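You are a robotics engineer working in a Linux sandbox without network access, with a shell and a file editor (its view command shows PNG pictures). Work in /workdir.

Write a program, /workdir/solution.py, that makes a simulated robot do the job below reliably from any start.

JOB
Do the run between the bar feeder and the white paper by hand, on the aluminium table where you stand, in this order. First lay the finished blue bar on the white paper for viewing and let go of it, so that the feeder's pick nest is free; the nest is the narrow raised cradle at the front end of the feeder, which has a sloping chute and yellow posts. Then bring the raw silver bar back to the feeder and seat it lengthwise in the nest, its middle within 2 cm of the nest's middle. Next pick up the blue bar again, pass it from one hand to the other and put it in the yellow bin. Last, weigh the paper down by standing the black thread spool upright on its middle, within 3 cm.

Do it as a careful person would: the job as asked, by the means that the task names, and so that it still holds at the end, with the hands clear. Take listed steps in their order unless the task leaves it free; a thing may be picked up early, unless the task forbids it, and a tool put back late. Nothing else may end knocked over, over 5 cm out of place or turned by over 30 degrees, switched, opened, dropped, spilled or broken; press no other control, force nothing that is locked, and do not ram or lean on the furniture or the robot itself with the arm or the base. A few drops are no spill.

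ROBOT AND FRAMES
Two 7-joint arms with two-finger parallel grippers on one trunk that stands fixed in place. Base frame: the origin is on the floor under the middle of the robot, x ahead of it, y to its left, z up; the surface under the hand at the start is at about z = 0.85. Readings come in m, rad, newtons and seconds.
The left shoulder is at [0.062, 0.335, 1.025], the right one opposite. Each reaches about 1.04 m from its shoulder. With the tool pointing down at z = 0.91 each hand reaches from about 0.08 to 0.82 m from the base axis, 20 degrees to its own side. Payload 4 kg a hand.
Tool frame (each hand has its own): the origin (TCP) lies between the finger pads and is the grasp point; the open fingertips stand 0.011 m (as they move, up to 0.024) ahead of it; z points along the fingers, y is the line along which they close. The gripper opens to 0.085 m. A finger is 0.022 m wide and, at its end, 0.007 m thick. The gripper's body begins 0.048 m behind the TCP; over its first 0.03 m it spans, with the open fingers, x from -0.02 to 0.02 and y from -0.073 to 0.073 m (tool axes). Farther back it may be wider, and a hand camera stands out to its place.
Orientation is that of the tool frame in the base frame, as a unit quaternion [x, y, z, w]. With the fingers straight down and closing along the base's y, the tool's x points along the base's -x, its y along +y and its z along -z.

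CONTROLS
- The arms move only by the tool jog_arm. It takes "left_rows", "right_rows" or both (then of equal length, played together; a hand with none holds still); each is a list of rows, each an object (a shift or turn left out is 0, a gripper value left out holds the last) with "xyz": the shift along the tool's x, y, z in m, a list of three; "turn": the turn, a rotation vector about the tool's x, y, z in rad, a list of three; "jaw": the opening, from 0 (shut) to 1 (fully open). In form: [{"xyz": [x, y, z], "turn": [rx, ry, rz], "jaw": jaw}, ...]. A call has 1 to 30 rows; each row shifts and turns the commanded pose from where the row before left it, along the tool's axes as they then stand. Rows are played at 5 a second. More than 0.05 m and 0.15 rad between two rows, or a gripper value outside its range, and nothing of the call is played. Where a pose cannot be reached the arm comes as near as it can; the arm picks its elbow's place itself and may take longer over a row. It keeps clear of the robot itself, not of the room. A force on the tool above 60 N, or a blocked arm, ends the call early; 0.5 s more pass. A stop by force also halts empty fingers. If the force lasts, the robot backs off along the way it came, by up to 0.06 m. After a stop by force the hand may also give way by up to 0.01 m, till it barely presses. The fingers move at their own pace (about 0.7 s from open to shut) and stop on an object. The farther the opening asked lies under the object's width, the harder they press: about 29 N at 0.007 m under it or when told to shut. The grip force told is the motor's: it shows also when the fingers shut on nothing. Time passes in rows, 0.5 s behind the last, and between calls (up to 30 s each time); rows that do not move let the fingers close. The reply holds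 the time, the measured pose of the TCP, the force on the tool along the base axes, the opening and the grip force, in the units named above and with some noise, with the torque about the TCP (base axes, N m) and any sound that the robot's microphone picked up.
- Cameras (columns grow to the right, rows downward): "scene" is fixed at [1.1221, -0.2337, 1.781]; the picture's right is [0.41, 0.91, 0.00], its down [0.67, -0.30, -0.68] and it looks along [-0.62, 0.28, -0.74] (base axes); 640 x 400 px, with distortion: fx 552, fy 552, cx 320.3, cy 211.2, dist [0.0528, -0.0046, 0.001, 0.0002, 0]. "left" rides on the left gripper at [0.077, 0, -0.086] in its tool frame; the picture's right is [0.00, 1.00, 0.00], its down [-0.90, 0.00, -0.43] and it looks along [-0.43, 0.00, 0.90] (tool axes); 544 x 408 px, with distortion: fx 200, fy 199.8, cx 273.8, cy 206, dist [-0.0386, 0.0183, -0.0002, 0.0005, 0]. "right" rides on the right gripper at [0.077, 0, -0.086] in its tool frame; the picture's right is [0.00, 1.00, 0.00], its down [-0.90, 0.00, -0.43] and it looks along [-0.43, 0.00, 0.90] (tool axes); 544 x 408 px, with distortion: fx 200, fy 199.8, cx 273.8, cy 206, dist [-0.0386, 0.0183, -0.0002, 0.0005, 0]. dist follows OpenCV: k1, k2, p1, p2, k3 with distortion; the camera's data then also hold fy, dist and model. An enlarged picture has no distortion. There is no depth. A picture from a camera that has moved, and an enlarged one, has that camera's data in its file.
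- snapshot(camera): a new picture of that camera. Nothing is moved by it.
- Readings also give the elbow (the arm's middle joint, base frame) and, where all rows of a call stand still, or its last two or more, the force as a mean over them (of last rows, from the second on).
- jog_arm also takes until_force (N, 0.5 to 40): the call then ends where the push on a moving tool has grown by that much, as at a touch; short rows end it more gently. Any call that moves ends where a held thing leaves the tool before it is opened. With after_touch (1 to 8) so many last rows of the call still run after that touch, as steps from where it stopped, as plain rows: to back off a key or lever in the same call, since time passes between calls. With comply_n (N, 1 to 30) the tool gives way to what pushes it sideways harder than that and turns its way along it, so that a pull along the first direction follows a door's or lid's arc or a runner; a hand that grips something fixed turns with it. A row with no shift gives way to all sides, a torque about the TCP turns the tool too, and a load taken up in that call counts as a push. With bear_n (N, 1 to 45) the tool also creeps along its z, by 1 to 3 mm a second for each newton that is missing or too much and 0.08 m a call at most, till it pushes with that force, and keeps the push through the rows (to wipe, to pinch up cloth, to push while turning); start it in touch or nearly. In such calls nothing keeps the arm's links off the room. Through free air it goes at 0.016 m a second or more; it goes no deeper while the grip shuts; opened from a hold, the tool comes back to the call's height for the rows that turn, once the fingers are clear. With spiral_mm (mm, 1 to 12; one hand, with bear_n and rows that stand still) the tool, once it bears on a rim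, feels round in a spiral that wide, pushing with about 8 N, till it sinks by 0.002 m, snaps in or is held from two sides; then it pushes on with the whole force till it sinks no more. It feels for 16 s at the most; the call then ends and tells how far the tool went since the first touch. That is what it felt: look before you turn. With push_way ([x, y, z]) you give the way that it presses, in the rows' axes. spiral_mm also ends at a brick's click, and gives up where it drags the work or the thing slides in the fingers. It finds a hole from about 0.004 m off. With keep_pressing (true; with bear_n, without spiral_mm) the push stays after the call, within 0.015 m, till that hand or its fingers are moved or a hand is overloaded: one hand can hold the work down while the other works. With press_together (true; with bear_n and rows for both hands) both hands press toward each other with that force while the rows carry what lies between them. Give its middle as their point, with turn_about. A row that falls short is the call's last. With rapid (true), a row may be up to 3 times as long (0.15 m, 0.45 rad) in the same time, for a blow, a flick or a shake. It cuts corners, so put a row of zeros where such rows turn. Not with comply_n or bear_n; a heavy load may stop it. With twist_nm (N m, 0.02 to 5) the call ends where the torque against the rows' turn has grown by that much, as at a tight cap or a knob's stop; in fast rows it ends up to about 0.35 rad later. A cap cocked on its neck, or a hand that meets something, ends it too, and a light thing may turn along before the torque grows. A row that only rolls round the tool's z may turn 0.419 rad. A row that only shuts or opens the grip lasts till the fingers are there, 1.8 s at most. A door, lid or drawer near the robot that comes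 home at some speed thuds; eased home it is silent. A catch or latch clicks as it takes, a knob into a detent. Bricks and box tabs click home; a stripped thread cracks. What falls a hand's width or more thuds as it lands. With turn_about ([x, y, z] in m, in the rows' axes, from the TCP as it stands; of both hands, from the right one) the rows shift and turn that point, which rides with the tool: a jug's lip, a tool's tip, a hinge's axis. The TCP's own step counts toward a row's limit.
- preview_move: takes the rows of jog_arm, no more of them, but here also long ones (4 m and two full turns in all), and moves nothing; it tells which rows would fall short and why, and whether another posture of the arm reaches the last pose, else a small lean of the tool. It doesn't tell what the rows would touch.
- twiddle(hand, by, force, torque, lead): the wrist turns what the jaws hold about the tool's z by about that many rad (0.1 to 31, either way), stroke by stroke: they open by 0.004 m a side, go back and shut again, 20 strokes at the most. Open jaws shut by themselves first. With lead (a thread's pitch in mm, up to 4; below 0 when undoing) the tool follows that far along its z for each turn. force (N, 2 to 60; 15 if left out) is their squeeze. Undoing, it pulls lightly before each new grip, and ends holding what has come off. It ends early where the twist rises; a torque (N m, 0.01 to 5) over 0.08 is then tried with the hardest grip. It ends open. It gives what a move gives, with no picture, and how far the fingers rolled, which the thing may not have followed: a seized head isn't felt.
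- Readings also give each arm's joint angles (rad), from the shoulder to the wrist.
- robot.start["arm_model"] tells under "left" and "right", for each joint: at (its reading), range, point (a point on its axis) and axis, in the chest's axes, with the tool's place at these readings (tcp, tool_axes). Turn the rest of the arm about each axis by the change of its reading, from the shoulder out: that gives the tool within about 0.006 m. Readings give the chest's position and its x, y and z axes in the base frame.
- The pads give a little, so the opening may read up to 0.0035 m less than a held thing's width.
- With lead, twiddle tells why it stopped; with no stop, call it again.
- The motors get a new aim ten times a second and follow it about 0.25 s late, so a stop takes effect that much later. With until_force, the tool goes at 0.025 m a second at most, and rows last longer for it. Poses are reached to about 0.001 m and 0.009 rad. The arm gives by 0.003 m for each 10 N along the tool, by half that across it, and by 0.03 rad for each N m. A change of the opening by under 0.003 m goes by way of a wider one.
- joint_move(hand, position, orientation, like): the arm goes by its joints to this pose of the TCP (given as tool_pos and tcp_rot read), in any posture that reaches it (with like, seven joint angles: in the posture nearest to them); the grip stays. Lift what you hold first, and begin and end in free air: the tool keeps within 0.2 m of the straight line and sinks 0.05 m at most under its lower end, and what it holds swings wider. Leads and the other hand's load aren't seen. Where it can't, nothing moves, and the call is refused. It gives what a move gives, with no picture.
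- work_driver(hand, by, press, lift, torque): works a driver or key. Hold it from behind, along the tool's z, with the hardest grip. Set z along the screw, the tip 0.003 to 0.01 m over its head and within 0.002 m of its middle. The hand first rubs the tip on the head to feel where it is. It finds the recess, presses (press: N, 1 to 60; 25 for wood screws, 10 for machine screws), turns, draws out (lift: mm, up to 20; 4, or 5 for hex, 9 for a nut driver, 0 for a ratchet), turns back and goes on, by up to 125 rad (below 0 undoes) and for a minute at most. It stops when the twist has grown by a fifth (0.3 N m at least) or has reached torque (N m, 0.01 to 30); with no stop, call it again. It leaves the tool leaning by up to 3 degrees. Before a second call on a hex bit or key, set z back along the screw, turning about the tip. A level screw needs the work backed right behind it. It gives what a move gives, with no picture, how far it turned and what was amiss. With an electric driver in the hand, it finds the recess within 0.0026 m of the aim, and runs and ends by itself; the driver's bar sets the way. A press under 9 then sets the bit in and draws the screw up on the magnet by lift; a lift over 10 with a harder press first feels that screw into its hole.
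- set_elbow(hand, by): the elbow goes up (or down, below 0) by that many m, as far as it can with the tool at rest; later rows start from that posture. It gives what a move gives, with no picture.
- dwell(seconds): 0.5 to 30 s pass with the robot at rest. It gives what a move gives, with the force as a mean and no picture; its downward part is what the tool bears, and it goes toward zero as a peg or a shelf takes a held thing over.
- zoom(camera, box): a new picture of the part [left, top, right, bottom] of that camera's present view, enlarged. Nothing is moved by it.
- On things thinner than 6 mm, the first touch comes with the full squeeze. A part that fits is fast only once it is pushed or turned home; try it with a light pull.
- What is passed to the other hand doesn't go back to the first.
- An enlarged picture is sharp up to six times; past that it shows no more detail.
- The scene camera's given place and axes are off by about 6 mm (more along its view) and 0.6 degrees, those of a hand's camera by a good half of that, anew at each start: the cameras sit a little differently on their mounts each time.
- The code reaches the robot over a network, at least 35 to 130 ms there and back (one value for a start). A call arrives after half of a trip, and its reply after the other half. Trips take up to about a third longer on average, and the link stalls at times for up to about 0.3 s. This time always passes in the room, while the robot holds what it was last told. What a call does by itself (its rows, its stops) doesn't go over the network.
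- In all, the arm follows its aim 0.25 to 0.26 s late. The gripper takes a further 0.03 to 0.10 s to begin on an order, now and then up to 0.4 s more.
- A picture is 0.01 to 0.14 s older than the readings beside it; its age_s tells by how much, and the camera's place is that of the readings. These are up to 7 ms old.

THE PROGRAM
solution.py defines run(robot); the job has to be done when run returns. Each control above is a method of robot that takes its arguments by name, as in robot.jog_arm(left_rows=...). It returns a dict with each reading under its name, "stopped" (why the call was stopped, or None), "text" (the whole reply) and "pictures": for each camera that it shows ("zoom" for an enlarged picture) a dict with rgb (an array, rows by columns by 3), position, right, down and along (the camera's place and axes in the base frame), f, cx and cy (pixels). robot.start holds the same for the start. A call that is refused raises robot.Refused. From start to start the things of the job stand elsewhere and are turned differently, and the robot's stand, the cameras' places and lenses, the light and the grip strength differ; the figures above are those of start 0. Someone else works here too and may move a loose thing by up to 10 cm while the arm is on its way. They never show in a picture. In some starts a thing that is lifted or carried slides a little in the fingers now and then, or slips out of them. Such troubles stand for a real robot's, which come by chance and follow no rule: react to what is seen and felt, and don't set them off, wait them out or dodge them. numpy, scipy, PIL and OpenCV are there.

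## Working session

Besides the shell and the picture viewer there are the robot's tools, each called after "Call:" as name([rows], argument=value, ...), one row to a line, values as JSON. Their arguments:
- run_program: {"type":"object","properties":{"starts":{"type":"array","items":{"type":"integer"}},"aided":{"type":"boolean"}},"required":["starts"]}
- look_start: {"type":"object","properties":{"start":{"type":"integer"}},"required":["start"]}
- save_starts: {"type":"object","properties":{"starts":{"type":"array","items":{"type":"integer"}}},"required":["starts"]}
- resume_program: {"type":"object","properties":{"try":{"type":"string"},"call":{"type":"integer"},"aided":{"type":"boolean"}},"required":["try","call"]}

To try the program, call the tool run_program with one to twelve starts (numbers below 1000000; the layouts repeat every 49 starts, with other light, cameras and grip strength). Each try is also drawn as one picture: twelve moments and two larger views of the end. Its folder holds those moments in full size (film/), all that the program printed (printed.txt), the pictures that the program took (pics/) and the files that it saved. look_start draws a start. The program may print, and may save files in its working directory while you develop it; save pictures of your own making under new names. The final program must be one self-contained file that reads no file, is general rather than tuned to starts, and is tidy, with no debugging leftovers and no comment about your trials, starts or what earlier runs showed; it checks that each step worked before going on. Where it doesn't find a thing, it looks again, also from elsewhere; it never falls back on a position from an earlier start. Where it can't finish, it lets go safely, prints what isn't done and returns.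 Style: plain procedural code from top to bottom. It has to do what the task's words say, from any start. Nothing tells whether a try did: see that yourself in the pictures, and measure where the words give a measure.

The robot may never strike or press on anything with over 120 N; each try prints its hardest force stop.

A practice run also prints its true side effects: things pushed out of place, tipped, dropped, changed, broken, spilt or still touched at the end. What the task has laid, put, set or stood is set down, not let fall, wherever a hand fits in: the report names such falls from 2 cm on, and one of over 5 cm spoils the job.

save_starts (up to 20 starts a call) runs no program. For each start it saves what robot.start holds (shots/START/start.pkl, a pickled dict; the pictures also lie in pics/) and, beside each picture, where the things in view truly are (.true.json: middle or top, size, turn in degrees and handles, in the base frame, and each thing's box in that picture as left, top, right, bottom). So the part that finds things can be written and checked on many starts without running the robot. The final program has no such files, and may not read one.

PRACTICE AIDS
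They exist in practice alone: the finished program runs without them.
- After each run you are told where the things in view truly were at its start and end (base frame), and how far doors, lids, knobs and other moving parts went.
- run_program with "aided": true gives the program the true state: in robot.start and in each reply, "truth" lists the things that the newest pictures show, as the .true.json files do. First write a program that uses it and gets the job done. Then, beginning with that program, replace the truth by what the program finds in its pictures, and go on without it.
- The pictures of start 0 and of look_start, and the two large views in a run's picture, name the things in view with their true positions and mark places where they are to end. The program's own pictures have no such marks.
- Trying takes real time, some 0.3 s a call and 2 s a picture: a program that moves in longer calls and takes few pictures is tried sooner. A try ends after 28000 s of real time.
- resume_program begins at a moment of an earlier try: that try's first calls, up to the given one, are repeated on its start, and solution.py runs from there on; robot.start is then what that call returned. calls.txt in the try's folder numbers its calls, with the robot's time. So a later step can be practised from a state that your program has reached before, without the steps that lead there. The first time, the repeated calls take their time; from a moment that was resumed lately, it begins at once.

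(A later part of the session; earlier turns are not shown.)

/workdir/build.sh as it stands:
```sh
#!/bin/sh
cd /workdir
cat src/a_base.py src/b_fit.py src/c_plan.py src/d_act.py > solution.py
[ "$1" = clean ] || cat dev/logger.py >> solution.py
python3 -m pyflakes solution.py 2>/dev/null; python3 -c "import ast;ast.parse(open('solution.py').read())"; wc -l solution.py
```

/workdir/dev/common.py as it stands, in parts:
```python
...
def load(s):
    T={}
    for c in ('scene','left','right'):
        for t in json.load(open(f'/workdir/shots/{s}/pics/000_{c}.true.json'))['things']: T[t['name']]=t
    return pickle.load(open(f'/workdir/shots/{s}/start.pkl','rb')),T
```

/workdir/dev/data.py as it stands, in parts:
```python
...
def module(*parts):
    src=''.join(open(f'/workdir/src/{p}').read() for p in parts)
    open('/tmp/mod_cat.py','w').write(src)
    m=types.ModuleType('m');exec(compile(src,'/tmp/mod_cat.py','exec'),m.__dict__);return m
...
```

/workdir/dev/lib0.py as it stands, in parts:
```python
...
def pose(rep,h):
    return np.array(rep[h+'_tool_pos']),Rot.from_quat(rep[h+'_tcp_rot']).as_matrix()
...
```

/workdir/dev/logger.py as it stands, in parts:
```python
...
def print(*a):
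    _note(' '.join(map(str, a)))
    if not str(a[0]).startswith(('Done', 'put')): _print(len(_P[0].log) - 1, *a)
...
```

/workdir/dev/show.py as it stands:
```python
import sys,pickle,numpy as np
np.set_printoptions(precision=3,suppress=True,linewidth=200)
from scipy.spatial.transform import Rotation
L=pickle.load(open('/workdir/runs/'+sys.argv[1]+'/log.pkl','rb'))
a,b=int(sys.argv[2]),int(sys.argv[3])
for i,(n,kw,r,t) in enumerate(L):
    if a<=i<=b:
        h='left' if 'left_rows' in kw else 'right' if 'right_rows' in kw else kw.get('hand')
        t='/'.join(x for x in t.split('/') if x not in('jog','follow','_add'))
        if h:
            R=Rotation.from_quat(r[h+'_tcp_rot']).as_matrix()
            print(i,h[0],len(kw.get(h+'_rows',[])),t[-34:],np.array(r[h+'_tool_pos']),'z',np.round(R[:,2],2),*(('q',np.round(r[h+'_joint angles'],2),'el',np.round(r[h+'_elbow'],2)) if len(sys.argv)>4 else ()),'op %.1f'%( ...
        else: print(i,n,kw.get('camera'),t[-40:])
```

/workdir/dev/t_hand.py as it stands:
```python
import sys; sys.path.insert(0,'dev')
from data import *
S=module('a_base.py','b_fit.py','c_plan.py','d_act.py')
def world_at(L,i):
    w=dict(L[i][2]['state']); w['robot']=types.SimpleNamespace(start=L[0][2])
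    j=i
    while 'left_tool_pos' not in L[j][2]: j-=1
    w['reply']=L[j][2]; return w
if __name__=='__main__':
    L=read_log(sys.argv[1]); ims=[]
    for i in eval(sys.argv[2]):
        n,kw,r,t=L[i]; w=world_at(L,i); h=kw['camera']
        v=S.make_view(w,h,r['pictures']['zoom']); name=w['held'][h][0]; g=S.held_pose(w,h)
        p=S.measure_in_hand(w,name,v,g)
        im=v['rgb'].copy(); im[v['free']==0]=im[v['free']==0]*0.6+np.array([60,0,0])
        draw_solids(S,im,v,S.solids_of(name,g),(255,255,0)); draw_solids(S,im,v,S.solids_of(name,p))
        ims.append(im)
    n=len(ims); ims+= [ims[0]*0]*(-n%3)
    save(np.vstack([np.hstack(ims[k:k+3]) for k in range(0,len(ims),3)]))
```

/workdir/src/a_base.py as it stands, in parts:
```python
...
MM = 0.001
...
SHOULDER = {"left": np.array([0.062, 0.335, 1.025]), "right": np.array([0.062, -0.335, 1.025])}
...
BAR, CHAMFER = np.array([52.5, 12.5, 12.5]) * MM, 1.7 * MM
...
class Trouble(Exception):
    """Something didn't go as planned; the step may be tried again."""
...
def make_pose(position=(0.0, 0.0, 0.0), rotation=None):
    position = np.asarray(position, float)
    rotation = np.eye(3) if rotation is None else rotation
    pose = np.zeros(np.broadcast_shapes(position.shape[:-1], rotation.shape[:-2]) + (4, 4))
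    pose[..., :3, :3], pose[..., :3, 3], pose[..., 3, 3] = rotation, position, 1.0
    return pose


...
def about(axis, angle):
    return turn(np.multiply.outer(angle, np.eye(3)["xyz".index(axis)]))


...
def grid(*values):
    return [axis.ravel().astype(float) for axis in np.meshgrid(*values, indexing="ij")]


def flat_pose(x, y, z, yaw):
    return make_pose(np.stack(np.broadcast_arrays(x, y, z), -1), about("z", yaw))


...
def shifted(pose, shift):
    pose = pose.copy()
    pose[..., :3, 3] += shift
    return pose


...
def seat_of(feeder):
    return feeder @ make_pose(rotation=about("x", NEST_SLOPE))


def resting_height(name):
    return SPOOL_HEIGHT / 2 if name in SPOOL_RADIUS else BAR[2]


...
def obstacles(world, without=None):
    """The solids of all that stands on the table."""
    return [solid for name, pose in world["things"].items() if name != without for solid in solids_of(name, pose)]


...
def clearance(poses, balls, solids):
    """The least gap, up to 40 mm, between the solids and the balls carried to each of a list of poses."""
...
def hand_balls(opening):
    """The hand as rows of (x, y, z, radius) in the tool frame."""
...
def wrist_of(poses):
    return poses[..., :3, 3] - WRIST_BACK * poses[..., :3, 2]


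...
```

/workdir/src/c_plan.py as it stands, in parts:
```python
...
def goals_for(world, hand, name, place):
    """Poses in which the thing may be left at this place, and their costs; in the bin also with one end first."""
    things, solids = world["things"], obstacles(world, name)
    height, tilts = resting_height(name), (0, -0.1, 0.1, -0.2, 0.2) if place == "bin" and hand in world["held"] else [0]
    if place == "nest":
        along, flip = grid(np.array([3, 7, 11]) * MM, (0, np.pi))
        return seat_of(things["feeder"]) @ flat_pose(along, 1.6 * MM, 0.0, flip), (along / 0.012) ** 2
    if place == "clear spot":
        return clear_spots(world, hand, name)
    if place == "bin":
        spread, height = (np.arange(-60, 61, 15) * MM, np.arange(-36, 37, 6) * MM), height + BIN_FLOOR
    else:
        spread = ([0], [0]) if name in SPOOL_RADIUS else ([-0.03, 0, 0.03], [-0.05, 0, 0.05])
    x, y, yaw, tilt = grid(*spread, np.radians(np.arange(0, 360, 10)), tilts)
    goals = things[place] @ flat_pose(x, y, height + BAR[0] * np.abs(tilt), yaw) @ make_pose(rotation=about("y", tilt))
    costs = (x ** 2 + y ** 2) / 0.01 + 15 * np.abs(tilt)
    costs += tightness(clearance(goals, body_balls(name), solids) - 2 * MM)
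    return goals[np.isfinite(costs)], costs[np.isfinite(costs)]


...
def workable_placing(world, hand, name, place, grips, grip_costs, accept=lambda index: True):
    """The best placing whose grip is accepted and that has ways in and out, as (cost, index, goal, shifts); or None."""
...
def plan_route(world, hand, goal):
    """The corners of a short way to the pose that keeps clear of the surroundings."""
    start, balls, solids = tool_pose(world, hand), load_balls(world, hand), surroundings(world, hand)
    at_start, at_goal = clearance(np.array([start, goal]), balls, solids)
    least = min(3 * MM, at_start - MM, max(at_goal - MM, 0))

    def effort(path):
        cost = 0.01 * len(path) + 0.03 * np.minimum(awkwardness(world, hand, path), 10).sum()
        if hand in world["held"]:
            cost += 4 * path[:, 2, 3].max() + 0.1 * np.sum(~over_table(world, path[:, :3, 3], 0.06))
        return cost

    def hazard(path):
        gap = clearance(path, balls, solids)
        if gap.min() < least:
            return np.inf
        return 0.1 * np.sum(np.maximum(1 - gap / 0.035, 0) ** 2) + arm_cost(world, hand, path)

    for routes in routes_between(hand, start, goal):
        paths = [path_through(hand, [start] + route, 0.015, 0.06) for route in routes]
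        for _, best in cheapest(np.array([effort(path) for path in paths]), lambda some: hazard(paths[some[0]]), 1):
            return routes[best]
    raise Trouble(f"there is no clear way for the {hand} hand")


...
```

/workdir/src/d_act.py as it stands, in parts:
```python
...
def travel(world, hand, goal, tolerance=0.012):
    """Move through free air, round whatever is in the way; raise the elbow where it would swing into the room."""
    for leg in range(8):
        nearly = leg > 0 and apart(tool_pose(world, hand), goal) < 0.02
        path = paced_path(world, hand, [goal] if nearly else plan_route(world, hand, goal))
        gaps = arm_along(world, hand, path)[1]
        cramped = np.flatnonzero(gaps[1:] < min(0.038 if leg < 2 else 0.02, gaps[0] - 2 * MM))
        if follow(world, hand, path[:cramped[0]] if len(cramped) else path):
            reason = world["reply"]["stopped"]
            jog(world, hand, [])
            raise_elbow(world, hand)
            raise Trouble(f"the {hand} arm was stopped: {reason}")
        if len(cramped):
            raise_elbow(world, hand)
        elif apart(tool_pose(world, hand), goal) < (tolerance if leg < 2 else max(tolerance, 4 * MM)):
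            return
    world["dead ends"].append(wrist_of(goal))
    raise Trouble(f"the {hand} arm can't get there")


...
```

```bash
cd /workdir && grep -n "room wall\|FEEDER_LEVEL\|solids_of(\"feeder\|side desk" src/*.py; cat src/b_fit.py | sed -n 1,470p
```

```text
src/a_base.py:43:FEEDER_LEVEL = {
src/a_base.py:55:    "room wall": (-900, 900, 311, 400, -900, 900),
src/a_base.py:56:    "side desk": (-300, 900, -1500, -940, -900, 400),
src/a_base.py:175:        return part_solids(pose, FEEDER_LEVEL.values()) + part_solids(seat_of(pose), FEEDER_SLOPED.values())
src/a_base.py:314:        wall = part_solids(world["things"]["feeder"], [FEEDER_LEVEL["room wall"]])[0]
src/b_fit.py:83:        level = [FEEDER_LEVEL[part] for part in ("end stop", "near rail", "near post", "cover")]


# ---------------------------------------------------------------- fitting shapes to pictures

def colour_mask(view, colour):
    """Where the picture has this colour, as 0 or 1."""
    if colour not in view["maps"]:
        smooth = cv2.GaussianBlur(view["rgb"], (0, 0), 0.7)
        hue, strength, light = cv2.split(cv2.cvtColor(smooth, cv2.COLOR_RGB2HSV))
        mask = {"blue": (hue > 94) & (hue < 120) & (strength > 95) & (light > 25),
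                "yellow": (hue > 16) & (hue < 34) & (strength > 140) & (light > 50),
                "red": ((hue < 9) | (hue > 171)) & (strength > 105) & (light > 45),
                "glare": (light > 252) & (strength < 8),
                "black": (light < 0.45 * np.percentile(light, 80)) & ((strength < 110) | (light < 25))}[colour]
        view["maps"][colour] = (mask & (view["free"] > 0)).astype(np.float32)
    return view["maps"][colour]


def edge_field(rgb, free):
    """Edge direction as (cos, sin) of the doubled angle, near 1 long on any clear edge whatever its contrast."""
    smooth = cv2.GaussianBlur(rgb.astype(np.float32), (0, 0), 0.9)
    across, down = cv2.Sobel(smooth, -1, 1, 0, scale=0.125), cv2.Sobel(smooth, -1, 0, 1, scale=0.125)
    field = np.dstack([(across ** 2 - down ** 2).mean(2), 2 * (across * down).mean(2)])
    power = np.linalg.norm(field, axis=2)
    noise = 12 * np.median(power[free > 0]) + 0.5 if free.any() else 1.0
    level = 0.5 * (cv2.dilate(power, np.ones((5, 5), np.uint8)) + power) + noise
    return (field * (free / level)[..., None]).astype(np.float32)


def edge_map(view, blur):
    """The view's edge field, spread over about 2 ** blur pixels."""
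    if ("edges", blur) not in view["maps"]:
        view["maps"]["edges", blur] = (cv2.GaussianBlur(edge_map(view, 0), (0, 0), 2 ** (blur - 1)) if blur
                                       else edge_field(view["rgb"], view["free"]))
    return view["maps"]["edges", blur]


def read_map(view, image, points):
    """The image's values where the points, an array of (poses, samples, 3), fall in the view; 0 outside."""
    pixels = np.clip(project(view, points), -9, 9999).astype(np.float32)
    return np.concatenate([cv2.remap(image, pixels[first:first + 30000], None, cv2.INTER_LINEAR)
                           for first in range(0, len(pixels), 30000)])


def share_of(views, colour, points):
    """What share of the points show this colour, of those that the hands leave in sight."""
    seen = sum(read_map(view, view["free"], points[None]).sum() for view in views)
    return sum(read_map(view, colour_mask(view, colour), points[None]).sum() for view in views) / max(seen, 1)


def box_edges(half, centre=np.eye(4)):
    points = apply(centre, corners(half))
    return [(points[i], points[j]) for i, j in itertools.combinations(range(8), 2) if i ^ j in (1, 2, 4)]


def edge_samples(segments, spacing):
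    """Points along the segments, and the direction of the edge at each."""
    points, directions = [], []
    for first, last in segments:
        count = int(np.clip(round(np.linalg.norm(last - first) / spacing), 1, 24))
        points += [first + (last - first) * (index + 0.5) / count for index in range(count)]
        directions += [unit(last - first)] * count
    return np.array(points), np.array(directions)


def loop_edges(points):
    return list(zip(points, np.roll(points, 1, 0)))


def rectangle(half_x, half_y, height):
    return np.array([(x * half_x, y * half_y, height) for x, y in ((-1, -1), (1, -1), (1, 1), (-1, 1))])


BAR_SIDES = [np.roll(rectangle(*(np.roll(BAR, -axis)[:2] - CHAMFER), side * BAR[axis - 1]), axis, 1)
             for axis in range(3) for side in (-1, 1)]
BAR_CORNERS = np.vstack(BAR_SIDES)
THREAD = np.vstack([ring(radius, z, 32) for radius, z in ((32.5, -42), (35.3, -37), (34.5, 29), (30, 34))]) * MM


def outline_of(name):
    """The edges by which the thing is recognised, in its own frame."""
    if name == "feeder":
        level = [FEEDER_LEVEL[part] for part in ("end stop", "near rail", "near post", "cover")]
        solids = part_solids(np.eye(4), level) + part_solids(seat_of(np.eye(4)), FEEDER_SLOPED.values())
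        return edge_samples([edge for pose, half, _ in solids for edge in box_edges(half, pose)], 7 * MM)
    if name == "paper":
        return edge_samples(loop_edges(rectangle(*PAPER)), 10 * MM)
    if name == "bin":
        rim, floor = loop_edges(rectangle(116.5, 74, 125) * MM), loop_edges(rectangle(110.5, 68.5, 4) * MM)
        front = np.array([(114, -60, 76), (114, 60, 76)]) * MM
        return edge_samples([rim[0], rim[1], rim[3], front] + floor, 8 * MM)
    return edge_samples([edge for side in BAR_SIDES for edge in loop_edges(side)], 3 * MM)


def edge_score(views, outline, pose, solids, trials, blur=0.0):
    """For each trial pose near this pose, how well the outline agrees with the edges, and how much of it shows."""
    points, directions = outline
    total, count = np.zeros(len(trials)), 0
    for view in views:
        eye, placed = view["pose"][:3, 3], apply(pose, points)
        seen = (read_map(view, view["free"], placed[None])[0] > 0) & ~hidden(eye, placed, solids)
        if seen.sum() < 8:
            continue
        way = unit(project(view, apply(pose, points + directions * MM)[seen]) - project(view, placed[seen]))
        normal = np.column_stack([way[:, 1] ** 2 - way[:, 0] ** 2, -2 * way[:, 0] * way[:, 1]])
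        spread = blur * view["f"] / np.linalg.norm(placed[seen].mean(0) - eye)
        field = edge_map(view, int(np.clip(round(np.log2(max(2 * spread, 1))), 0, 5)))
        total += np.sum(read_map(view, field, apply(trials, points[seen])) * normal, (1, 2))
        count += seen.sum()
    return total / (count + 30)


def fit_edges(views, outline, pose, solids_at, doubt, rounds=14):
    """The pose near this one that best meets the edges, and its score.

    The doubt is how far to search, along and about the pose's own axes; a zero holds that freedom.
    """
    random = np.random.default_rng(0)
    doubt = np.array(doubt, float)
    spread = np.diag(doubt ** 2)
    for _ in range(rounds):
        steps = random.multivariate_normal(np.zeros(6), spread, 240) * (doubt > 0)
        steps[0] = 0
        trials = pose @ make_pose(steps[:, :3], turn(steps[:, 3:]))
        blur = 0.3 * np.sqrt(np.trace(spread[:3, :3]) / np.count_nonzero(doubt[:3]))
        best = steps[np.argsort(-edge_score(views, outline, pose, solids_at(pose), trials, blur))[:16]]
        pose = pose @ make_pose(best[:, :3].mean(0), turn(best[:, 3:].mean(0)))
        spread = 0.3 * spread + 0.8 * np.cov(best.T)
    return pose, edge_score(views, outline, pose, solids_at(pose), pose[None])[0]


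def fit_thing(world, name, views, starts, doubt, screens=()):
    """The best edge fit from any of the start poses, and its score."""
    others, outline = obstacles(world, without=name) + list(screens), outline_of(name)

    def solids_at(pose):
        return others + ([(pose, BAR - 0.7 * MM, 0.0)] if name in BARS else solids_of(name, pose) * (name != "bin"))

    return max((fit_edges(views, outline, start, solids_at, doubt) for start in starts), key=lambda fit: fit[1])


def in_plane(shift, yaw):
    return [shift, shift, 0, 0, 0, yaw]


def unmasked(view):
    return dict(view, free=np.ones_like(view["free"]), maps={})


def mount_error(views, mount):
    """How a hand camera really sits, from where it sees the pads of the fully open fingers."""
    inner, outer, tip, root = 42.5, 50, 11, -26.5
    lines = [((11, inner, root), (11, inner, tip - 4)), ((11, outer, root), (11, outer, tip - 4)),
             ((-11, inner, root), (-11, inner, tip - 4)), ((-7, inner, tip), (7, inner, tip)),
             ((11, inner, root), (11, outer, root))]
    segments = [apply(np.linalg.inv(mount), np.array(line) * [MM, side * MM, MM]) for line in lines for side in (-1, 1)]
    whole = [dict(unmasked(view), pose=np.eye(4)) for view in views]
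    seen, score = fit_edges(whole, edge_samples(segments, 1.5 * MM), np.eye(4), lambda at: [], [3 * MM] * 3 + [0] * 3)
    return np.linalg.inv(seen) if score > 0.27 else np.eye(4)


COMPASS = ring(1.0, 0.0, 32)[:, :2]


def silhouette(view, colour, point, radius, solids):
    """How far the blob of this colour round the point reaches each way, and where it may go on unseen."""
    mask = np.zeros_like(view["free"])
    scale = view["f"] / np.linalg.norm(point - view["pose"][:3, 3])
    cv2.circle(mask, np.clip(project(view, point), -9999, 9999).astype(int).tolist(), int(radius * scale), 1, -1)
    speck = np.ones((max(1, int(2 * MM * scale)) | 1,) * 2, np.uint8)
    whole = cv2.morphologyEx(colour_mask(view, colour).astype(np.uint8), cv2.MORPH_OPEN, speck)
    _, labels = cv2.connectedComponents(whole)
    areas = np.bincount(labels[(mask > 0) & (whole > 0)], minlength=1)
    if areas.max() < 12:
        return None
    rows, columns = np.nonzero(np.isin(labels, np.flatnonzero(areas > 0.2 * areas.max())))
    pixels = np.column_stack([columns, rows])
    hull = cv2.convexHull(pixels.astype(np.int32))[:, 0]
    ends = hull[np.argmax(hull @ COMPASS.T, 0)]
    cut = cv2.erode(view["free"], np.ones((7, 7), np.uint8), borderValue=0)[ends[:, 1], ends[:, 0]] == 0
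    eye = view["pose"][:3, 3]
    cut |= hidden(eye, eye + rays(view, ends + 3 * COMPASS) * view["f"] / scale, solids, slack=0.03)
    reach = np.sum(ends * COMPASS, 1) + 0.3
    return {"view": view, "reach": reach, "cut": cut, "middle": pixels.mean(0), "scale": scale}


def hull_gaps(blobs, points):
    """By how many millimetres the points' picture reaches beyond each blob, each way."""
    gaps = []
    for blob in blobs:
        gap = ((project(blob["view"], points) @ COMPASS.T).max(0) - blob["reach"]) / blob["scale"] / MM
        gaps.append(np.where(blob["cut"], np.minimum(gap, 0), gap))
    return np.concatenate(gaps)


def fit_hull(blobs, points, starts, freedoms, grain=1.0):
    """The best of the poses, reached from the starts, that give the points these silhouettes, and its misfit in mm."""
    def moved(start, values):
        step = np.zeros(6)
        step[freedoms] = values
        return start @ make_pose(step[:3] * 0.05, turn(step[3:]))

    fits = []
    for start in starts:
        result = least_squares(lambda values: hull_gaps(blobs, apply(moved(start, values), points)),
                               np.zeros(len(freedoms)), loss="soft_l1", f_scale=grain, max_nfev=30)
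        fits.append((result.cost, moved(start, result.x), np.percentile(np.abs(result.fun), 70)))
    return min(fits, key=lambda fit: fit[0])[1:]


def crossing_of(blobs, height):
    """Where the lines of sight to the blobs meet, drawn weakly toward this height."""
    matrix, target = 0.002 * np.outer(UP, UP), 0.002 * height * UP
    for blob in blobs:
        way = rays(blob["view"], blob["middle"])
        across = np.eye(3) - np.outer(way, way)
        matrix, target = matrix + across, target + across @ blob["view"]["pose"][:3, 3]
    return np.linalg.solve(matrix, target)


def blobs_in(views, colour, point, radius, solids=()):
    return [blob for blob in (silhouette(view, colour, point, radius, solids) for view in views) if blob]


def upright_bar(pose):
    """The same bar with its z through whichever long side faces most upward."""
    options = pose @ make_pose(rotation=about("x", np.arange(4) * np.pi / 2))
    return options[np.argmax(options[:, 2, 2])]


def lies_flat(pose):
    return abs(pose[2, 3] - TABLE - BAR[2]) < 4 * MM and abs(pose[2, 0]) < 0.1


def laid_flat(pose):
    return flat_pose(pose[0, 3], pose[1, 3], TABLE + BAR[2], yaw_of(pose))


def measure_blue_bar(world, views, guess):
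    """One view tells how the bar has shifted on the face it lies on; several give any attitude."""
    blobs = blobs_in(views, "blue", guess[:3, 3], 0.07, obstacles(world, without="blue bar"))
    if len(blobs) < min(len(views), 2):
        return None
    if len(views) == 1:
        pose, misfit = fit_hull(blobs, BAR_CORNERS, [guess], [0, 1, 5])
        pose, score = fit_thing(world, "blue bar", views, [guess, pose], in_plane(MM, 0.015))
        return pose if score > (0.2 if misfit < 3.0 else 0.38) else None
    yaw, rise, roll = grid(np.radians([0, 45, 90, 135]), np.radians([0, 75]), np.radians([0, 45]))
    starts = make_pose(crossing_of(blobs, guess[2, 3]), about("z", yaw) @ about("y", rise) @ about("x", roll))
    pose, misfit = fit_hull(blobs, BAR_CORNERS, starts, [0, 1, 2, 3, 4, 5])
    if misfit > 3.0:
        return None
    flat, flat_score = fit_thing(world, "blue bar", views, [laid_flat(pose)], in_plane(2 * MM, 0.03))
    pose, score = fit_thing(world, "blue bar", views, [pose], [MM, MM, MM, 0.08, 0.02, 0.02])
    return flat if lies_flat(pose) or flat_score > score else upright_bar(pose)


def has_room(world, name, pose):
    """Whether the thing fits here without cutting into any other."""
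    return clearance(pose[None], body_balls(name), obstacles(world, without=name) + [TABLE_SOLID])[0] > -4 * MM


def measure_raw_bar(world, views, guess):
    starts = guess @ flat_pose(*grid(np.array([-8, 0, 8]) * MM, np.array([-5, 0, 5]) * MM), 0.0, 0.0)
    pose, score = fit_thing(world, "raw bar", views, starts, in_plane(2 * MM, 0.04))
    return pose if score > 0.37 and has_room(world, "raw bar", pose) else None


def measure_paper(world, views, guess):
    """Glare on the table may hide a part of the outline; the table's own corner must not be taken for it."""
    starts = guess @ flat_pose(*grid((-0.015, 0, 0.015), (-0.015, 0, 0.015)), 0.0, 0.0)
    pose, score = fit_thing(world, "paper", views, starts, in_plane(4 * MM, 0.03))
    border = apply(pose, 1.05 * outline_of("paper")[0])
    needed = max(0.22, 0.36 * (1 - share_of(views, "glare", border)))
    return pose if score > needed and over_table(world, border, 0.06).all() else None


def measure_bin(world, views, guess):
    blobs = blobs_in(views, "yellow", guess[:3, 3] + 0.06 * UP, 0.08)
    if not blobs:
        return None
    points = corners(np.array([116.5, 74, 62.5]) * MM) + 62.5 * MM * UP
    starts = flat_pose(*crossing_of(blobs, TABLE + 0.08)[:2], TABLE, np.radians([0, 45, 90, 135]))
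    starts = np.array([guess, fit_hull(blobs, points, starts, [0, 1, 5], grain=3.0)[0]])
    starts = np.concatenate([starts, starts @ flat_pose(0.0, 0.0, 0.0, np.pi)])
    pose, score = fit_thing(world, "bin", views, starts, in_plane(3 * MM, 0.02))
    return pose if score > 0.25 else None


def standing_spool(views, name, guess):
    """A standing spool is found by its red core, and told from the other by the thread round that."""
    blobs = blobs_in(views, "red", guess[:3, 3] + 0.043 * UP, 0.025)
    if not blobs:
        return None
    points = np.vstack([ring(13.6 * MM, 45 * MM), ring(13.6 * MM, 39 * MM)])
    start = flat_pose(*crossing_of(blobs, TABLE + 0.088)[:2], TABLE + SPOOL_HEIGHT / 2, yaw_of(guess))
    pose, misfit = fit_hull(blobs, points, [start], [0, 1])
    black = share_of(views, "black", apply(pose, ring(21 * MM, 36 * MM))) > 0.35
    return pose if misfit < 1 + 3 / blobs[0]["scale"] / MM and black == (name == "black spool") else None


def red_width(view, pose):
    """How wide the red shows at the lower end of a spool in this pose."""
    across = unit(np.cross(pose[:3, 2], pose[:3, 3] - view["pose"][:3, 3]))
    y, z = np.meshgrid(np.arange(-25, 26) * MM, np.arange(-54, -41, 2) * MM)
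    points = pose[:3, 3] + y[..., None] * across + z[..., None] * pose[:3, 2]
    return read_map(view, colour_mask(view, "red"), points).max(0).sum() * MM


def lying_spool(world, views, guess):
    """The black spool on its side is found by its contour; its foot is the end with the wider red disc."""
    blobs = blobs_in(views, "black", guess[:3, 3], 0.05)
    if not blobs:
        return None
    radius, others = SPOOL_RADIUS["black spool"], obstacles(world, without="black spool")

    def fit(start, shift, yaw):
        order = cv2.convexHull(project(views[0], apply(start, THREAD)).astype(np.float32), returnPoints=False)
        contour = edge_samples(loop_edges(THREAD[order[:, 0]]), 4 * MM)
        return fit_edges(views[:1], contour, start, lambda pose: others, [0, shift, shift, yaw, 0, 0], rounds=10)

    x, y, yaw = grid((-0.015, 0.015), (-0.015, 0.015), np.radians(np.arange(0, 180, 30)))
    middle = crossing_of(blobs, TABLE + radius)
    starts = flat_pose(middle[0] + x, middle[1] + y, TABLE + radius, yaw) @ make_pose(rotation=about("y", np.pi / 2))
    pose = max((fit(start, 8 * MM, 0.15) for start in starts), key=lambda found: found[1])[0]
    ends = pose, pose @ make_pose([0, 0, -8 * MM], about("x", np.pi))
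    width, end = max((red_width(view, ends[end]), end) for view in views for end in (0, 1))
    pose, score = fit(ends[end if width > 34 * MM else 1 - end], 3 * MM, 0.05)
    return pose if score > 0.3 and share_of(views, "black", apply(pose, 0.7 * THREAD)) > 0.7 else None


def measure_spool(world, views, guess):
    pose = standing_spool(views, "black spool", guess) if guess[2, 2] > 0.7 or len(views) > 1 else None
    return lying_spool(world, views, guess) if pose is None else pose


def measure(world, name, views, guess):
    """The thing's pose as these close views show it near the guess; None if they don't show it there."""
    if name == "feeder":
        pose, score = fit_thing(world, name, views, [guess], in_plane(2.5 * MM, 0.01))
        return pose if score > 0.23 else None
    return {"blue bar": measure_blue_bar, "raw bar": measure_raw_bar, "black spool": measure_spool,
            "bin": measure_bin, "paper": measure_paper}[name](world, views, guess)


def measure_in_hand(world, hand, view):
    """A held bar can only slide between the pads and swivel on them. It is taken to stay unless the view says not."""
    name, known, tool = world["held"][hand][0], held_pose(world, hand), tool_pose(world, hand)
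    views, palm, pinch = [unmasked(view)], part_solids(tool, [PALM]), tool @ make_pose(PINCH)
    swivel, sag = grid(np.radians([-24, -12, 0, 12, 24]), np.array([0, 6]) * MM)
    swivelled = pinch @ make_pose(np.outer(sag, UP), about("y", swivel)) @ np.linalg.inv(pinch) @ known
    slides = (np.linalg.inv(known) @ pinch)[0, 3] + np.arange(-56, 57, 7) * MM
    starts = [*swivelled, *(known @ make_pose(np.outer(slides, [1, 0, 0])))]
    stayed = fit_thing(world, name, views, [known], [MM, 0.6 * MM, 0.5 * MM, 0.005, 0.008, 0.01], palm)
    slid = fit_thing(world, name, views, starts, [2 * MM, 0.6 * MM, 1.5 * MM, 0.005, 0.04, 0.01], palm)
    pose, score = slid if slid[1] > stayed[1] + 0.025 else stayed
    return pose if score > 0.25 else known


# ---------------------------------------------------------------- finding things on the table

def peaks_of(scores, points, apart, count):
    """The indices of the best-scoring points that lie apart from each other."""
    scores, found = scores.astype(float), []
    while len(found) < count and scores.max() > 0:
        found.append(int(np.argmax(scores)))
        scores[np.linalg.norm(points - points[found[-1]], axis=1) < apart] = 0
    return found


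def colour_peaks(views, colour, size, heights, count):
    """Points over the table at which several views show a blob of this colour and about this size."""
    points = np.column_stack(grid(np.arange(0.2, 1.1, 0.006), np.arange(-0.8, 0.8, 0.006), TABLE + np.array(heights)))
    votes = np.zeros(len(points))
    for view in views:
        pixels = size * view["f"] / np.linalg.norm(view["pose"][:3, 3] - [0.6, 0.0, TABLE])
        near, far = (cv2.GaussianBlur(colour_mask(view, colour), (0, 0), pixels * k) for k in (0.5, 1.5))
        votes += np.sqrt(np.clip(2 * read_map(view, near - 0.7 * far, points[:, None])[:, 0], 0, 1.5))
    return [(points[index], votes[index]) for index in peaks_of(votes, points, 2 * size, count)]


def rectangle_peaks(views, half, height, solids, count):
    """Poses at which the views show the edges of a level rectangle at this height, best first."""
    cell = max(0.002, half[0] / 27)
    x, y = np.meshgrid(np.arange(0.15, 1.1, cell), np.arange(-0.6, 0.75, cell))
    points = np.dstack([x, y, np.full_like(x, height)])
    field, weight = 0.0, 0.6
    for view in views:
        coloured = cv2.dilate(colour_mask(view, "yellow") + colour_mask(view, "blue"), np.ones((5, 5)))
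        free = read_map(view, view["free"] * (coloured == 0), points)
        coarse = points[::4, ::4]
        blocked = hidden(view["pose"][:3, 3], coarse.reshape(-1, 3), solids, slack=-0.01).reshape(coarse.shape[:2])
        free[cv2.resize(blocked.astype(np.float32), x.shape[::-1]) > 0] = 0
        sharp = min(1.0, view["f"] * cell / (view["pose"][2, 3] - height))
        field = field + sharp * edge_field(read_map(view, view["rgb"], points), free)
        weight = weight + sharp * free
    field = cv2.GaussianBlur((field / weight[..., None]).astype(np.float32), (0, 0), 1.2)
    reach = int(np.linalg.norm(half[:2]) / cell) + 2
    ends = rectangle(half[0], half[1], 0.0)
    best, best_yaw = np.zeros(x.shape), np.zeros(x.shape)
    for yaw in np.arange(0, np.pi, 2.5 / reach):
        sides = []
        for index in range(4):
            first, last = ends[[index, (index + 1) % 4]] @ about("z", yaw).T / cell + reach
            line = np.zeros((2 * reach + 1,) * 2, np.uint8)
            cv2.line(line, np.rint(first[:2] * 16).astype(int).tolist(), np.rint(last[:2] * 16).astype(int).tolist(),
                     255, 1, cv2.LINE_AA, 4)
            facing = (field @ np.float32([-np.cos(2 * yaw), -np.sin(2 * yaw)])) * (-1) ** index
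            sides.append(cv2.filter2D(facing, -1, (line / line.sum()).astype(np.float32)))
        score = np.mean(np.sqrt(np.maximum(sides, 0)), 0) ** 2
        best_yaw[score > best] = yaw
        best = np.maximum(best, score)
    points = points.reshape(-1, 3)
    return [(flat_pose(*points[index], best_yaw.flat[index]), best.flat[index])
            for index in peaks_of(best.ravel(), points, half[0], count)]


def feeder_guesses(world, views):
    """The yellow posts give the feeder's rough place for each way it may be turned; its edges tell which is right."""
    posts = np.array([(42, 206, z) for z in range(-50, 180, 45)] + [(194, y, 178) for y in (195, 206, 217)]) * MM
    thin = []
    for view in views:
        yellow = colour_mask(view, "yellow")
        wide = cv2.dilate(cv2.morphologyEx(yellow, cv2.MORPH_OPEN, np.ones((25, 25))), np.ones((15, 15)))
        thin.append(cv2.GaussianBlur(cv2.dilate(yellow * (1 - wide), np.ones((3, 3))), (0, 0), 2))
    for yaw in sorted(np.radians(np.arange(-40, 41, 5)), key=abs):
        trials = flat_pose(*grid(np.arange(0.4, 1.1, 0.007), np.arange(-0.3, 0.7, 0.007)), TABLE + NEST_HEIGHT, yaw)
        votes = sum(read_map(view, mask, apply(trials, posts)).mean(1) for view, mask in zip(views, thin))
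        for index in peaks_of(votes, trials[:, :3, 3], 0.02, 5):
            pose, score = fit_thing(world, "feeder", hand_views(views), [trials[index]], in_plane(8 * MM, 0.02))
            if score > 0.24:
                yield pose


def raw_bar_guesses(world, views):
    """The feeder is full of bright edges, so places in the open count for more."""
    hull, fits = part_solids(world["things"]["feeder"], [FEEDER_HULL]), []
    for pose, _ in rectangle_peaks(views, BAR, TABLE + 2 * BAR[2], obstacles(world, without="raw bar"), 16):
        pose = laid_flat(pose)
        if over_table(world, pose[:3, 3], 0.0) and has_room(world, "raw bar", pose):
            pose, score = fit_thing(world, "raw bar", views, [pose], in_plane(2 * MM, 0.04))
            behind = np.mean([hidden(view["pose"][:3, 3], pose[None, :3, 3], hull) for view in views])
            fits.append((score * (1 - 0.4 * behind), pose))
    return [pose for _, pose in sorted(fits, key=lambda fit: -fit[0])]


def hand_views(views):
    return [view for view in views if view["camera"] != "scene"]


def guesses(world, name, views, standing=False):
    """Rough poses at which these wide views may show the thing, the likeliest first.

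    Any dark blob may be the black spool on its side, unless only a standing one is asked for.
    """
    if name == "feeder":
        return list(itertools.islice(feeder_guesses(world, views), 1))
    if name == "blue bar":
        found = [make_pose(point) for point, _ in colour_peaks(views, "blue", 0.025, [0.015, 0.04, 0.065, 0.09], 4)]
    elif name == "bin":
        found = [make_pose(point - 0.06 * UP) for point, _ in colour_peaks(views, "yellow", 0.12, [0.06], 2)]
    elif name in SPOOL_RADIUS:
        peaks = colour_peaks(views, "red", 0.028, [0.088], 5)
        found = [standing_spool(hand_views(views), name, make_pose(point - 0.043 * UP))
                 for point, votes in peaks if votes > min(0.3 * len(views), 1.5)]
        if name == "black spool" and not standing:
            found += [make_pose(point) for point, _ in colour_peaks(views, "black", 0.06, [SPOOL_HEIGHT / 2], 4)]
    elif name == "paper":
        found = [pose for pose, _ in rectangle_peaks(hand_views(views), PAPER, TABLE, obstacles(world), 6)
                 if over_table(world, apply(pose, corners(PAPER)), 0.06).all()]
```

```bash
cd /workdir && pkill -f stress.py; tail -n +13 dev/f1.txt | cut -c1-260; tail -n +19 dev/f2.txt | cut -c1-260; python3 - <<'EOF'
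def sub(path, old, new, n=1):
    s=open(path).read(); assert s.count(old)==n,(path,old,s.count(old)); open(path,'w').write(s.replace(old,new))
sub('src/a_base.py','"room wall": (-900, 900, 311, 400, -900, 900)','"room wall": (-1500, 900, 311, 1500, -900, 900)')
sub('src/c_plan.py','''    """Poses in which the thing may be left at this place, and their costs; in the bin also with one end first."""
    things, solids = world["things"], obstacles(world, name)
    height, tilts = resting_height(name), (0, -0.1, 0.1, -0.2, 0.2) if place == "bin" and hand in world["held"] else [0]
    if place == "nest":
        along, flip = grid(np.array([3, 7, 11]) * MM, (0, np.pi))
        return seat_of(things["feeder"]) @ flat_pose(along, 1.6 * MM, 0.0, flip), (along / 0.012) ** 2
''','''    """Poses in which the thing may be left at this place, and their costs; a held bar may also come one end first."""
    things, solids, height = world["things"], obstacles(world, name), resting_height(name)
    tilts = np.array([0, -0.1, 0.1, -0.2, 0.2] if place in ("bin", "nest") and hand in world["held"] else [0])
    if place == "nest":
        along, flip, tilt = grid(np.array([3, 7, 11]) * MM, (0, np.pi), tilts / 4)
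        goals = flat_pose(along, 1.6 * MM, BAR[0] * np.abs(tilt), flip) @ make_pose(rotation=about("y", tilt))
        return seat_of(things["feeder"]) @ goals, (along / 0.012) ** 2 + (tilt / 0.06) ** 2
''')
sub('src/c_plan.py','''    raise Trouble(f"there is no clear way for the {hand} hand")
''','''    world["dead ends"].append(wrist_of(goal))
    raise Trouble(f"there is no clear way for the {hand} hand")
''')
EOF
sed -n '470,$p' src/b_fit.py; cd dev; export OMP_NUM_THREADS=1
cat > t_tilt.py <<'EOF'
from data import *
import types,copy
S=module('a_base.py','b_fit.py','c_plan.py','d_act.py')
np.set_printoptions(precision=3,suppress=True)
for run,calls in (('025_start50',(79,82,99,101,108,130,133)),('025_start59',(92,95,102,120,122)),('025_start49',None),('025_start93',None),('025_start52',None),('025_start54',None)):
    L=pickle.load(open(f'/workdir/runs/{run}/log.pkl','rb'))
    if calls is None: calls=[i for i,x in enumerate(L) if x[3].endswith('seat_raw_bar/bring/put/travel/follow/jog')][:1]
    for i in calls:
        w=copy.deepcopy(L[i][2]['state']);w['robot']=types.SimpleNamespace(start=L[0][2]);w['dead ends']=[]
        w['reply']=[x[2] for x in L[:i+1] if 'left_tool_pos' in x[2]][-1]
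        g=w['held']['left'][1];p=S.workable_placing(w,'left','raw bar','nest',g[None],np.zeros(1))
        if not p: print(run,i,None);continue
        G=np.linalg.inv(S.seat_of(w['things']['feeder']))@p[2];pose=p[2]@g
        print(run,i,'cost %.2f'%p[0],G[:3,3],'tilt %.3f'%G[2,0],'span',np.linalg.norm(S.wrist_of(np.array([pose,S.shifted(pose,p[3][1])]))-S.SHOULDER['left'],axis=1),'gap',S.clearance(pose[None],S.hand_balls(.04),S.obstacles(w,'raw bar')))
EOF
python3 t_tilt.py
```

```text
8 1 blac[0.55 0.26] 89s c88 q3 1.0 elb 0 
10 1 blac[0.8  0.31] raw [0.59 0.04] 75s c91 q3 0.6 elb 1 
12 1 blac[0.43 0.51] 93s c90 q3 1.3 elb 0 
37 1 blac[0.69 0.33] blue[0.79 0.1 ] 55s c90 q3 0.6 elb 0 
39 1 blac[0.53 0.25] 87s c93 q3 0.8 elb 1 
                 if over_table(world, apply(pose, corners(PAPER)), 0.06).all()]
    else:
        found = raw_bar_guesses(world, hand_views(views))
    return [pose for pose in found if pose is not None and over_table(world, pose[:3, 3], 0.0)][:3]
025_start50 79 cost 0.97 [0.003 0.002 0.001] tilt 0.025 span [0.69  0.706] gap [0.006]
025_start50 82 cost 1.92 [0.003 0.002 0.003] tilt 0.050 span [0.693 0.708] gap [0.005]
025_start50 99 cost 0.94 [0.003 0.002 0.001] tilt 0.025 span [0.696 0.712] gap [0.006]
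025_start50 101 cost 1.67 [0.003 0.002 0.003] tilt 0.050 span [0.699 0.714] gap [0.006]
025_start50 108 cost 1.67 [0.003 0.002 0.003] tilt 0.050 span [0.699 0.714] gap [0.006]
025_start50 130 cost 1.12 [0.003 0.002 0.001] tilt 0.025 span [0.692 0.708] gap [0.005]
025_start50 133 cost 1.00 [0.003 0.002 0.001] tilt 0.025 span [0.693 0.709] gap [0.006]
025_start59 92 cost 1.03 [0.003 0.002 0.001] tilt 0.025 span [0.69  0.706] gap [0.005]
025_start59 95 cost 1.92 [0.003 0.002 0.003] tilt 0.050 span [0.698 0.714] gap [0.005]
025_start59 102 cost 1.92 [0.003 0.002 0.003] tilt 0.050 span [0.698 0.714] gap [0.005]
025_start59 120 cost 1.07 [0.003 0.002 0.001] tilt 0.025 span [0.692 0.708] gap [0.005]
025_start59 122 cost 0.56 [0.003 0.002 0.001] tilt 0.025 span [0.688 0.704] gap [0.007]
025_start49 83 cost 0.54 [0.007 0.002 0.   ] tilt 0.000 span [0.668 0.689] gap [0.007]
025_start93 101 cost 0.46 [0.003 0.002 0.   ] tilt 0.000 span [0.679 0.703] gap [0.006]
025_start52 96 None
025_start54 99 cost 1.01 [0.003 0.002 0.001] tilt 0.025 span [0.689 0.705] gap [0.005]
```

```bash
cd /workdir/dev && export OMP_NUM_THREADS=1; tail -14 ../runs/025_start80/events.txt | cut -c1-160; python3 show.py 025_start80 128 153 | cut -c1-170; grep -H "put black spool" ../runs/02[125]_*/events.txt | cut -c9-120
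```

```text
110 measure bin x1 [ 0.409 -0.389  0.85 ] sc 0.53
116 STOP row 8 (right hand) touch
116 put blue bar bin True 0.3 [-0.7, -0.4, -2.1]
119 measure blue bar x1 [ 0.422 -0.394  0.866] sc 0.62
120 Done: pass the blue bar to the other hand and put it in the bin.
124 measure paper x2 [ 0.667 -0.147  0.85 ] sc 0.65
129 measure black spool x2 [0.524 0.169 0.895] sc 0.65
129 pick black spool by left for paper: p-22 a5.4 h-0.9 op 85 in [0. 0. 1.] out [0. 0. 1.]
133 measure black spool x1 [0.525 0.168 0.895] sc 0.65
145 STOP row 10 (left hand) touch
145 put black spool paper True -0.5 [0.5, -0.4, 0.2]
148 measure black spool x1 [ 0.652 -0.147  0.895] sc 0.65
152 measure paper x2 [ 0.667 -0.143  0.85 ] sc 0.67
152 Done: stand the black spool on the paper.
128 l 28 ng/pick/locate/look_closely/travel [0.449 0.069 1.065] z [ 0.17  0.47 -0.87] op 52.4 F [-0. -1. -0.] 
129 zoom left ring/pick/locate/look_closely/close_view
130 l 2 ol_on_paper/bring/pick/set_opening [0.449 0.069 1.065] z [ 0.17  0.47 -0.87] op 85.3 F [0. 0. 0.] 
131 l 12 d_spool_on_paper/bring/pick/travel [0.523 0.169 0.984] z [ 0.09  0.37 -0.92] op 85.3 F [ 1. -0. -1.] 
132 l 2 d_spool_on_paper/bring/pick/travel [0.525 0.17  0.982] z [ 0.1   0.37 -0.92] op 85.3 F [-0. -0.  0.] 
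133 zoom left ol_on_paper/bring/pick/glance/close_view
134 l 2 d_spool_on_paper/bring/pick/travel [0.525 0.169 0.981] z [ 0.1   0.37 -0.92] op 85.3 F [ 1. -0.  1.] 
135 l 2 d_spool_on_paper/bring/pick/travel [0.525 0.168 0.982] z [ 0.1   0.37 -0.92] op 85.3 F [ 0.  1. -0.] 
136 l 21 ol_on_paper/bring/pick/creep/creep [0.525 0.169 0.906] z [ 0.1   0.37 -0.93] op 85.3 F [0. 0. 1.] 
137 l 2 per/bring/pick/squeeze/set_opening [0.525 0.168 0.906] z [ 0.1   0.37 -0.93] op 67.9 F [-1. -0.  0.] 
138 l 14 ol_on_paper/bring/pick/creep/creep [0.525 0.169 0.963] z [ 0.1   0.37 -0.93] op 67.9 F [ 0.  1. -2.] 
139 l 25 nd_spool_on_paper/bring/put/travel [ 0.667 -0.15   0.962] z [ 0.29 -0.24 -0.92] op 67.9 F [-1.  0. -2.] 
140 l 2 nd_spool_on_paper/bring/put/travel [ 0.668 -0.148  0.963] z [ 0.29 -0.24 -0.92] op 67.9 F [-0.  0. -2.] 
141 l 2 nd_spool_on_paper/bring/put/travel [ 0.667 -0.146  0.963] z [ 0.28 -0.25 -0.93] op 67.9 F [ 1.  0. -2.] 
142 l 2 nd_spool_on_paper/bring/put/travel [ 0.667 -0.146  0.964] z [ 0.3  -0.24 -0.92] op 67.9 F [ 0.  0. -1.] 
143 l 2 nd_spool_on_paper/bring/put/travel [ 0.667 -0.147  0.962] z [ 0.29 -0.25 -0.92] op 67.9 F [-1.  0. -1.] 
144 l 19 ool_on_paper/bring/put/creep/creep [ 0.667 -0.148  0.911] z [ 0.29 -0.24 -0.93] op 67.9 F [ 1. -0. -1.] 
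145 l 24 ool_on_paper/bring/put/creep/creep [ 0.667 -0.148  0.906] z [ 0.29 -0.24 -0.93] op 67.9 F [ 0. -0.  0.] STOP
146 l 2 paper/bring/put/let_go/set_opening [ 0.666 -0.147  0.907] z [ 0.29 -0.24 -0.93] op 85.1 F [-1. -0.  1.] 
147 l 17 ng/put/let_go/withdraw/creep/creep [ 0.667 -0.146  0.981] z [ 0.29 -0.24 -0.93] op 85.1 F [-0. -1.  0.] 
148 zoom left pool_on_paper/where_on/glance/close_view
149 l 7 here_on/locate/look_closely/travel [ 0.559 -0.112  1.104] z [ 0.34 -0.05 -0.94] op 85.1 F [-0.  0.  0.] 
150 zoom left /where_on/locate/look_closely/close_view
151 l 9 here_on/locate/look_closely/travel [ 0.464 -0.12   1.038] z [ 0.64 -0.1  -0.76] op 85.1 F [-1.  0. -1.] 
152 zoom left /where_on/locate/look_closely/close_view
153 l 14 clear_hands/park/travel [0.421 0.322 1.181] z [ 0.26  0.   -0.97] op 85.1 F [ 1. -0.  0.] 
021_start51/events.txt:144 put black spool paper True 2.9 [-0.1, 0.8, 0.2]
021_start53/events.txt:139 put black spool paper True 0.7 [-0.4, -0.5, -0.5]
021_start55/events.txt:169 put black spool paper True 4.6 [-0.4, 0.0, -1.2]
021_start57/events.txt:238 put black spool paper True 0.0 [-0.2, 0.3, -0.4]
021_start61/events.txt:172 put black spool paper True 2.3 [0.4, 0.0, 1.0]
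021_start62/events.txt:140 put black spool paper True 0.5 [0.3, -0.7, -1.8]
021_start64/events.txt:193 put black spool paper True 0.4 [-0.6, 0.2, -2.5]
021_start66/events.txt:270 put black spool paper True 1.8 [-1.0, 0.1, 0.1]
021_start67/events.txt:136 put black spool paper True -0.6 [0.1, 0.3, -1.5]
021_start68/events.txt:158 put black spool paper True 0.0 [0.1, 0.2, -0.3]
021_start70/events.txt:138 put black spool paper True 0.0 [-0.2, -0.3, -0.8]
022_start56/events.txt:137 put black spool paper True 1.5 [0.1, 0.1, 0.5]
022_start57/events.txt:227 put black spool paper True 0.4 [-0.1, 0.2, 0.0]
022_start58/events.txt:150 put black spool paper True -0.5 [-0.1, 0.5, -1.0]
022_start60/events.txt:195 put black spool paper True 0.9 [0.5, -0.2, -0.2]
022_start63/events.txt:184 put black spool paper True 1.0 [0.2, 0.0, -0.8]
022_start69/events.txt:183 put black spool paper True 20.4 [-0.1, 0.4, -0.8]
022_start71/events.txt:148 put black spool paper True 0.4 [-0.1, -0.5, -1.2]
022_start72/events.txt:130 put black spool paper True 0.4 [-0.2, -0.3, -1.5]
022_start73/events.txt:144 put black spool paper True 1.0 [-0.3, 0.6, -0.9]
022_start74/events.txt:163 put black spool paper True 5.9 [1.0, -0.1, 0.7]
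022_start75/events.txt:253 put black spool paper True 0.7 [0.1, -0.2, 0.1]
022_start76/events.txt:140 put black spool paper True 0.6 [-0.4, 0.0, -1.1]
025_start142/events.txt:172 put black spool paper True 0.4 [0.6, -0.8, 0.5]
025_start191/events.txt:328 put black spool paper True -0.1 [0.3, 0.2, 0.2]
025_start49/events.txt:150 put black spool paper True 1.6 [-0.4, 0.8, -0.1]
025_start50/events.txt:199 put black spool paper True 1.6 [-0.1, -0.3, 0.9]
025_start52/events.txt:183 put black spool paper True 0.4 [-0.2, 0.3, 0.1]
025_start54/events.txt:230 put black spool paper True 0.9 [-0.9, 0.5, 1.2]
025_start59/events.txt:251 put black spool paper True 0.9 [-0.9, 0.1, 1.0]
025_start65/events.txt:159 put black spool paper True -0.2 [-0.7, 0.9, 0.4]
025_start80/events.txt:145 put black spool paper True -0.5 [0.5, -0.4, 0.2]
025_start81/events.txt:246 put black spool paper True 0.3 [-1.6, 0.7, 0.1]
025_start82/events.txt:142 put black spool paper True -0.5 [-0.4, -0.4, 0.4]
025_start93/events.txt:177 put black spool paper True -0.2 [0.7, -0.4, -0.2]
```

```bash
cd /workdir/dev && export OMP_NUM_THREADS=1; cat pic.py; python3 pic.py 2 1 025_start80:133 025_start80:148; ls ../runs/025_start80/film; python3 - <<'EOF'
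import pickle,numpy as np
L=pickle.load(open('/workdir/runs/025_start80/log.pkl','rb'))
for i in range(136,148):
    r=L[i][2];print(i,r['time'],r['left_force'],r['left_torque'],r['left_opening'],r['left_grip_force'],list(r['pictures']),[l for l in r['text'].split('\n') if 'sound' in l.lower() or 'heard' in l.lower()])
EOF
```

```text
import sys; sys.path.insert(0,'/workdir/dev')
from t_hand import *
# usage: pic.py cols scale run:call[:thing,thing] ...
ims=[];cache={}
for a in sys.argv[3:]:
    path,i,*names=a.split(':');i=int(i);path='/workdir/runs/'+path
    if path not in cache: cache={path:read_log(path)}
    L=cache[path];n,kw,r,t=L[i];w=world_at(L,i);cam=kw['camera'];v=S.make_view(w,cam,list(r['pictures'].values())[0]);im=v['rgb'].copy()
    for nm in (names[0].split(',') if names else []):
        nm=[k for k in list(w['things'])+[x[0] for x in w['held'].values()] if k.startswith(nm)]
        if nm: P=w['things'].get(nm[0]);P=S.held_pose(w,cam) if P is None else P;draw_solids(S,im,v,S.solids_of(nm[0],P) or [(P,S.PAPER,0.)])
    ims.append(im)
save(mont(ims,int(sys.argv[1]),float(sys.argv[2]),[a.split('start')[1] for a in sys.argv[3:]]))
00_0s.png
01_16s.png
02_55s.png
03_86s.png
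04_106s.png
05_133s.png
06_160s.png
07_198s.png
08_253s.png
09_323s.png
10_379s.png
11_427s.png
136 385.2 [0.0, 0.4, 0.8] [0.0, 0.0, -0.03] 0.0853 0.1 [] []
137 386.5 [-0.9, -0.5, 0.0] [-0.02, -0.02, 0.01] 0.0679 26.8 [] []
138 389.9 [0.3, 0.6, -2.0] [0.01, 0.0, 0.0] 0.0679 26.6 [] []
139 397.3 [-1.1, 0.2, -2.0] [0.01, 0.0, 0.01] 0.0679 27.3 [] []
140 398.4 [-0.1, 0.4, -2.4] [-0.01, -0.01, -0.03] 0.0679 27.0 [] []
141 399.6 [0.6, 0.0, -1.8] [0.0, 0.02, 0.01] 0.0679 26.5 [] []
142 400.6 [0.1, 0.4, -1.1] [0.0, 0.02, -0.01] 0.0679 26.2 [] []
143 401.6 [-0.8, 0.2, -1.2] [-0.03, 0.01, 0.01] 0.0679 26.8 [] []
144 406.0 [0.9, -0.2, -1.3] [-0.01, -0.03, -0.03] 0.0679 27.1 [] []
145 408.6 [0.5, -0.4, 0.2] [0.02, 0.01, -0.01] 0.0679 27.0 [] []
146 409.8 [-0.6, -0.1, 1.1] [-0.01, -0.06, 0.02] 0.0851 0.1 [] []
147 413.8 [-0.2, -0.6, 0.0] [-0.02, -0.03, -0.01] 0.0851 0.0 [] []
```

View /workdir/dev/v.png

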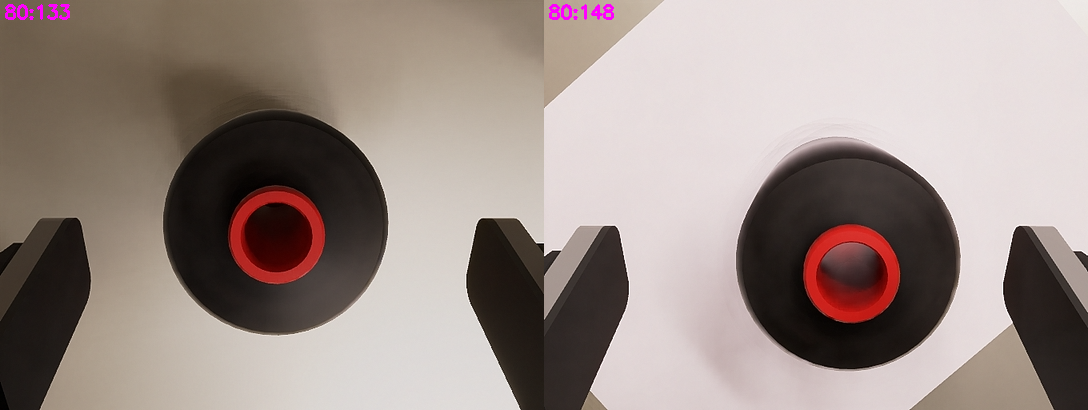

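```bash
cd /workdir && ./build.sh && cd dev && export OMP_NUM_THREADS=1 && (nohup python3 stress.py '[(44,s) for s in (2,9,10,11,12,13,14,15,16)]+[(k,2) for k in (1,3,5,10,21,29,30,31,47,34,37)]+[(k,1) for k in range(14,49,2) if k!=44]+[(k,1) for k in (41,43,45,47)]' > f1.txt 2>&1 &) ; sleep 1
```

```text
1787 solution.py
```

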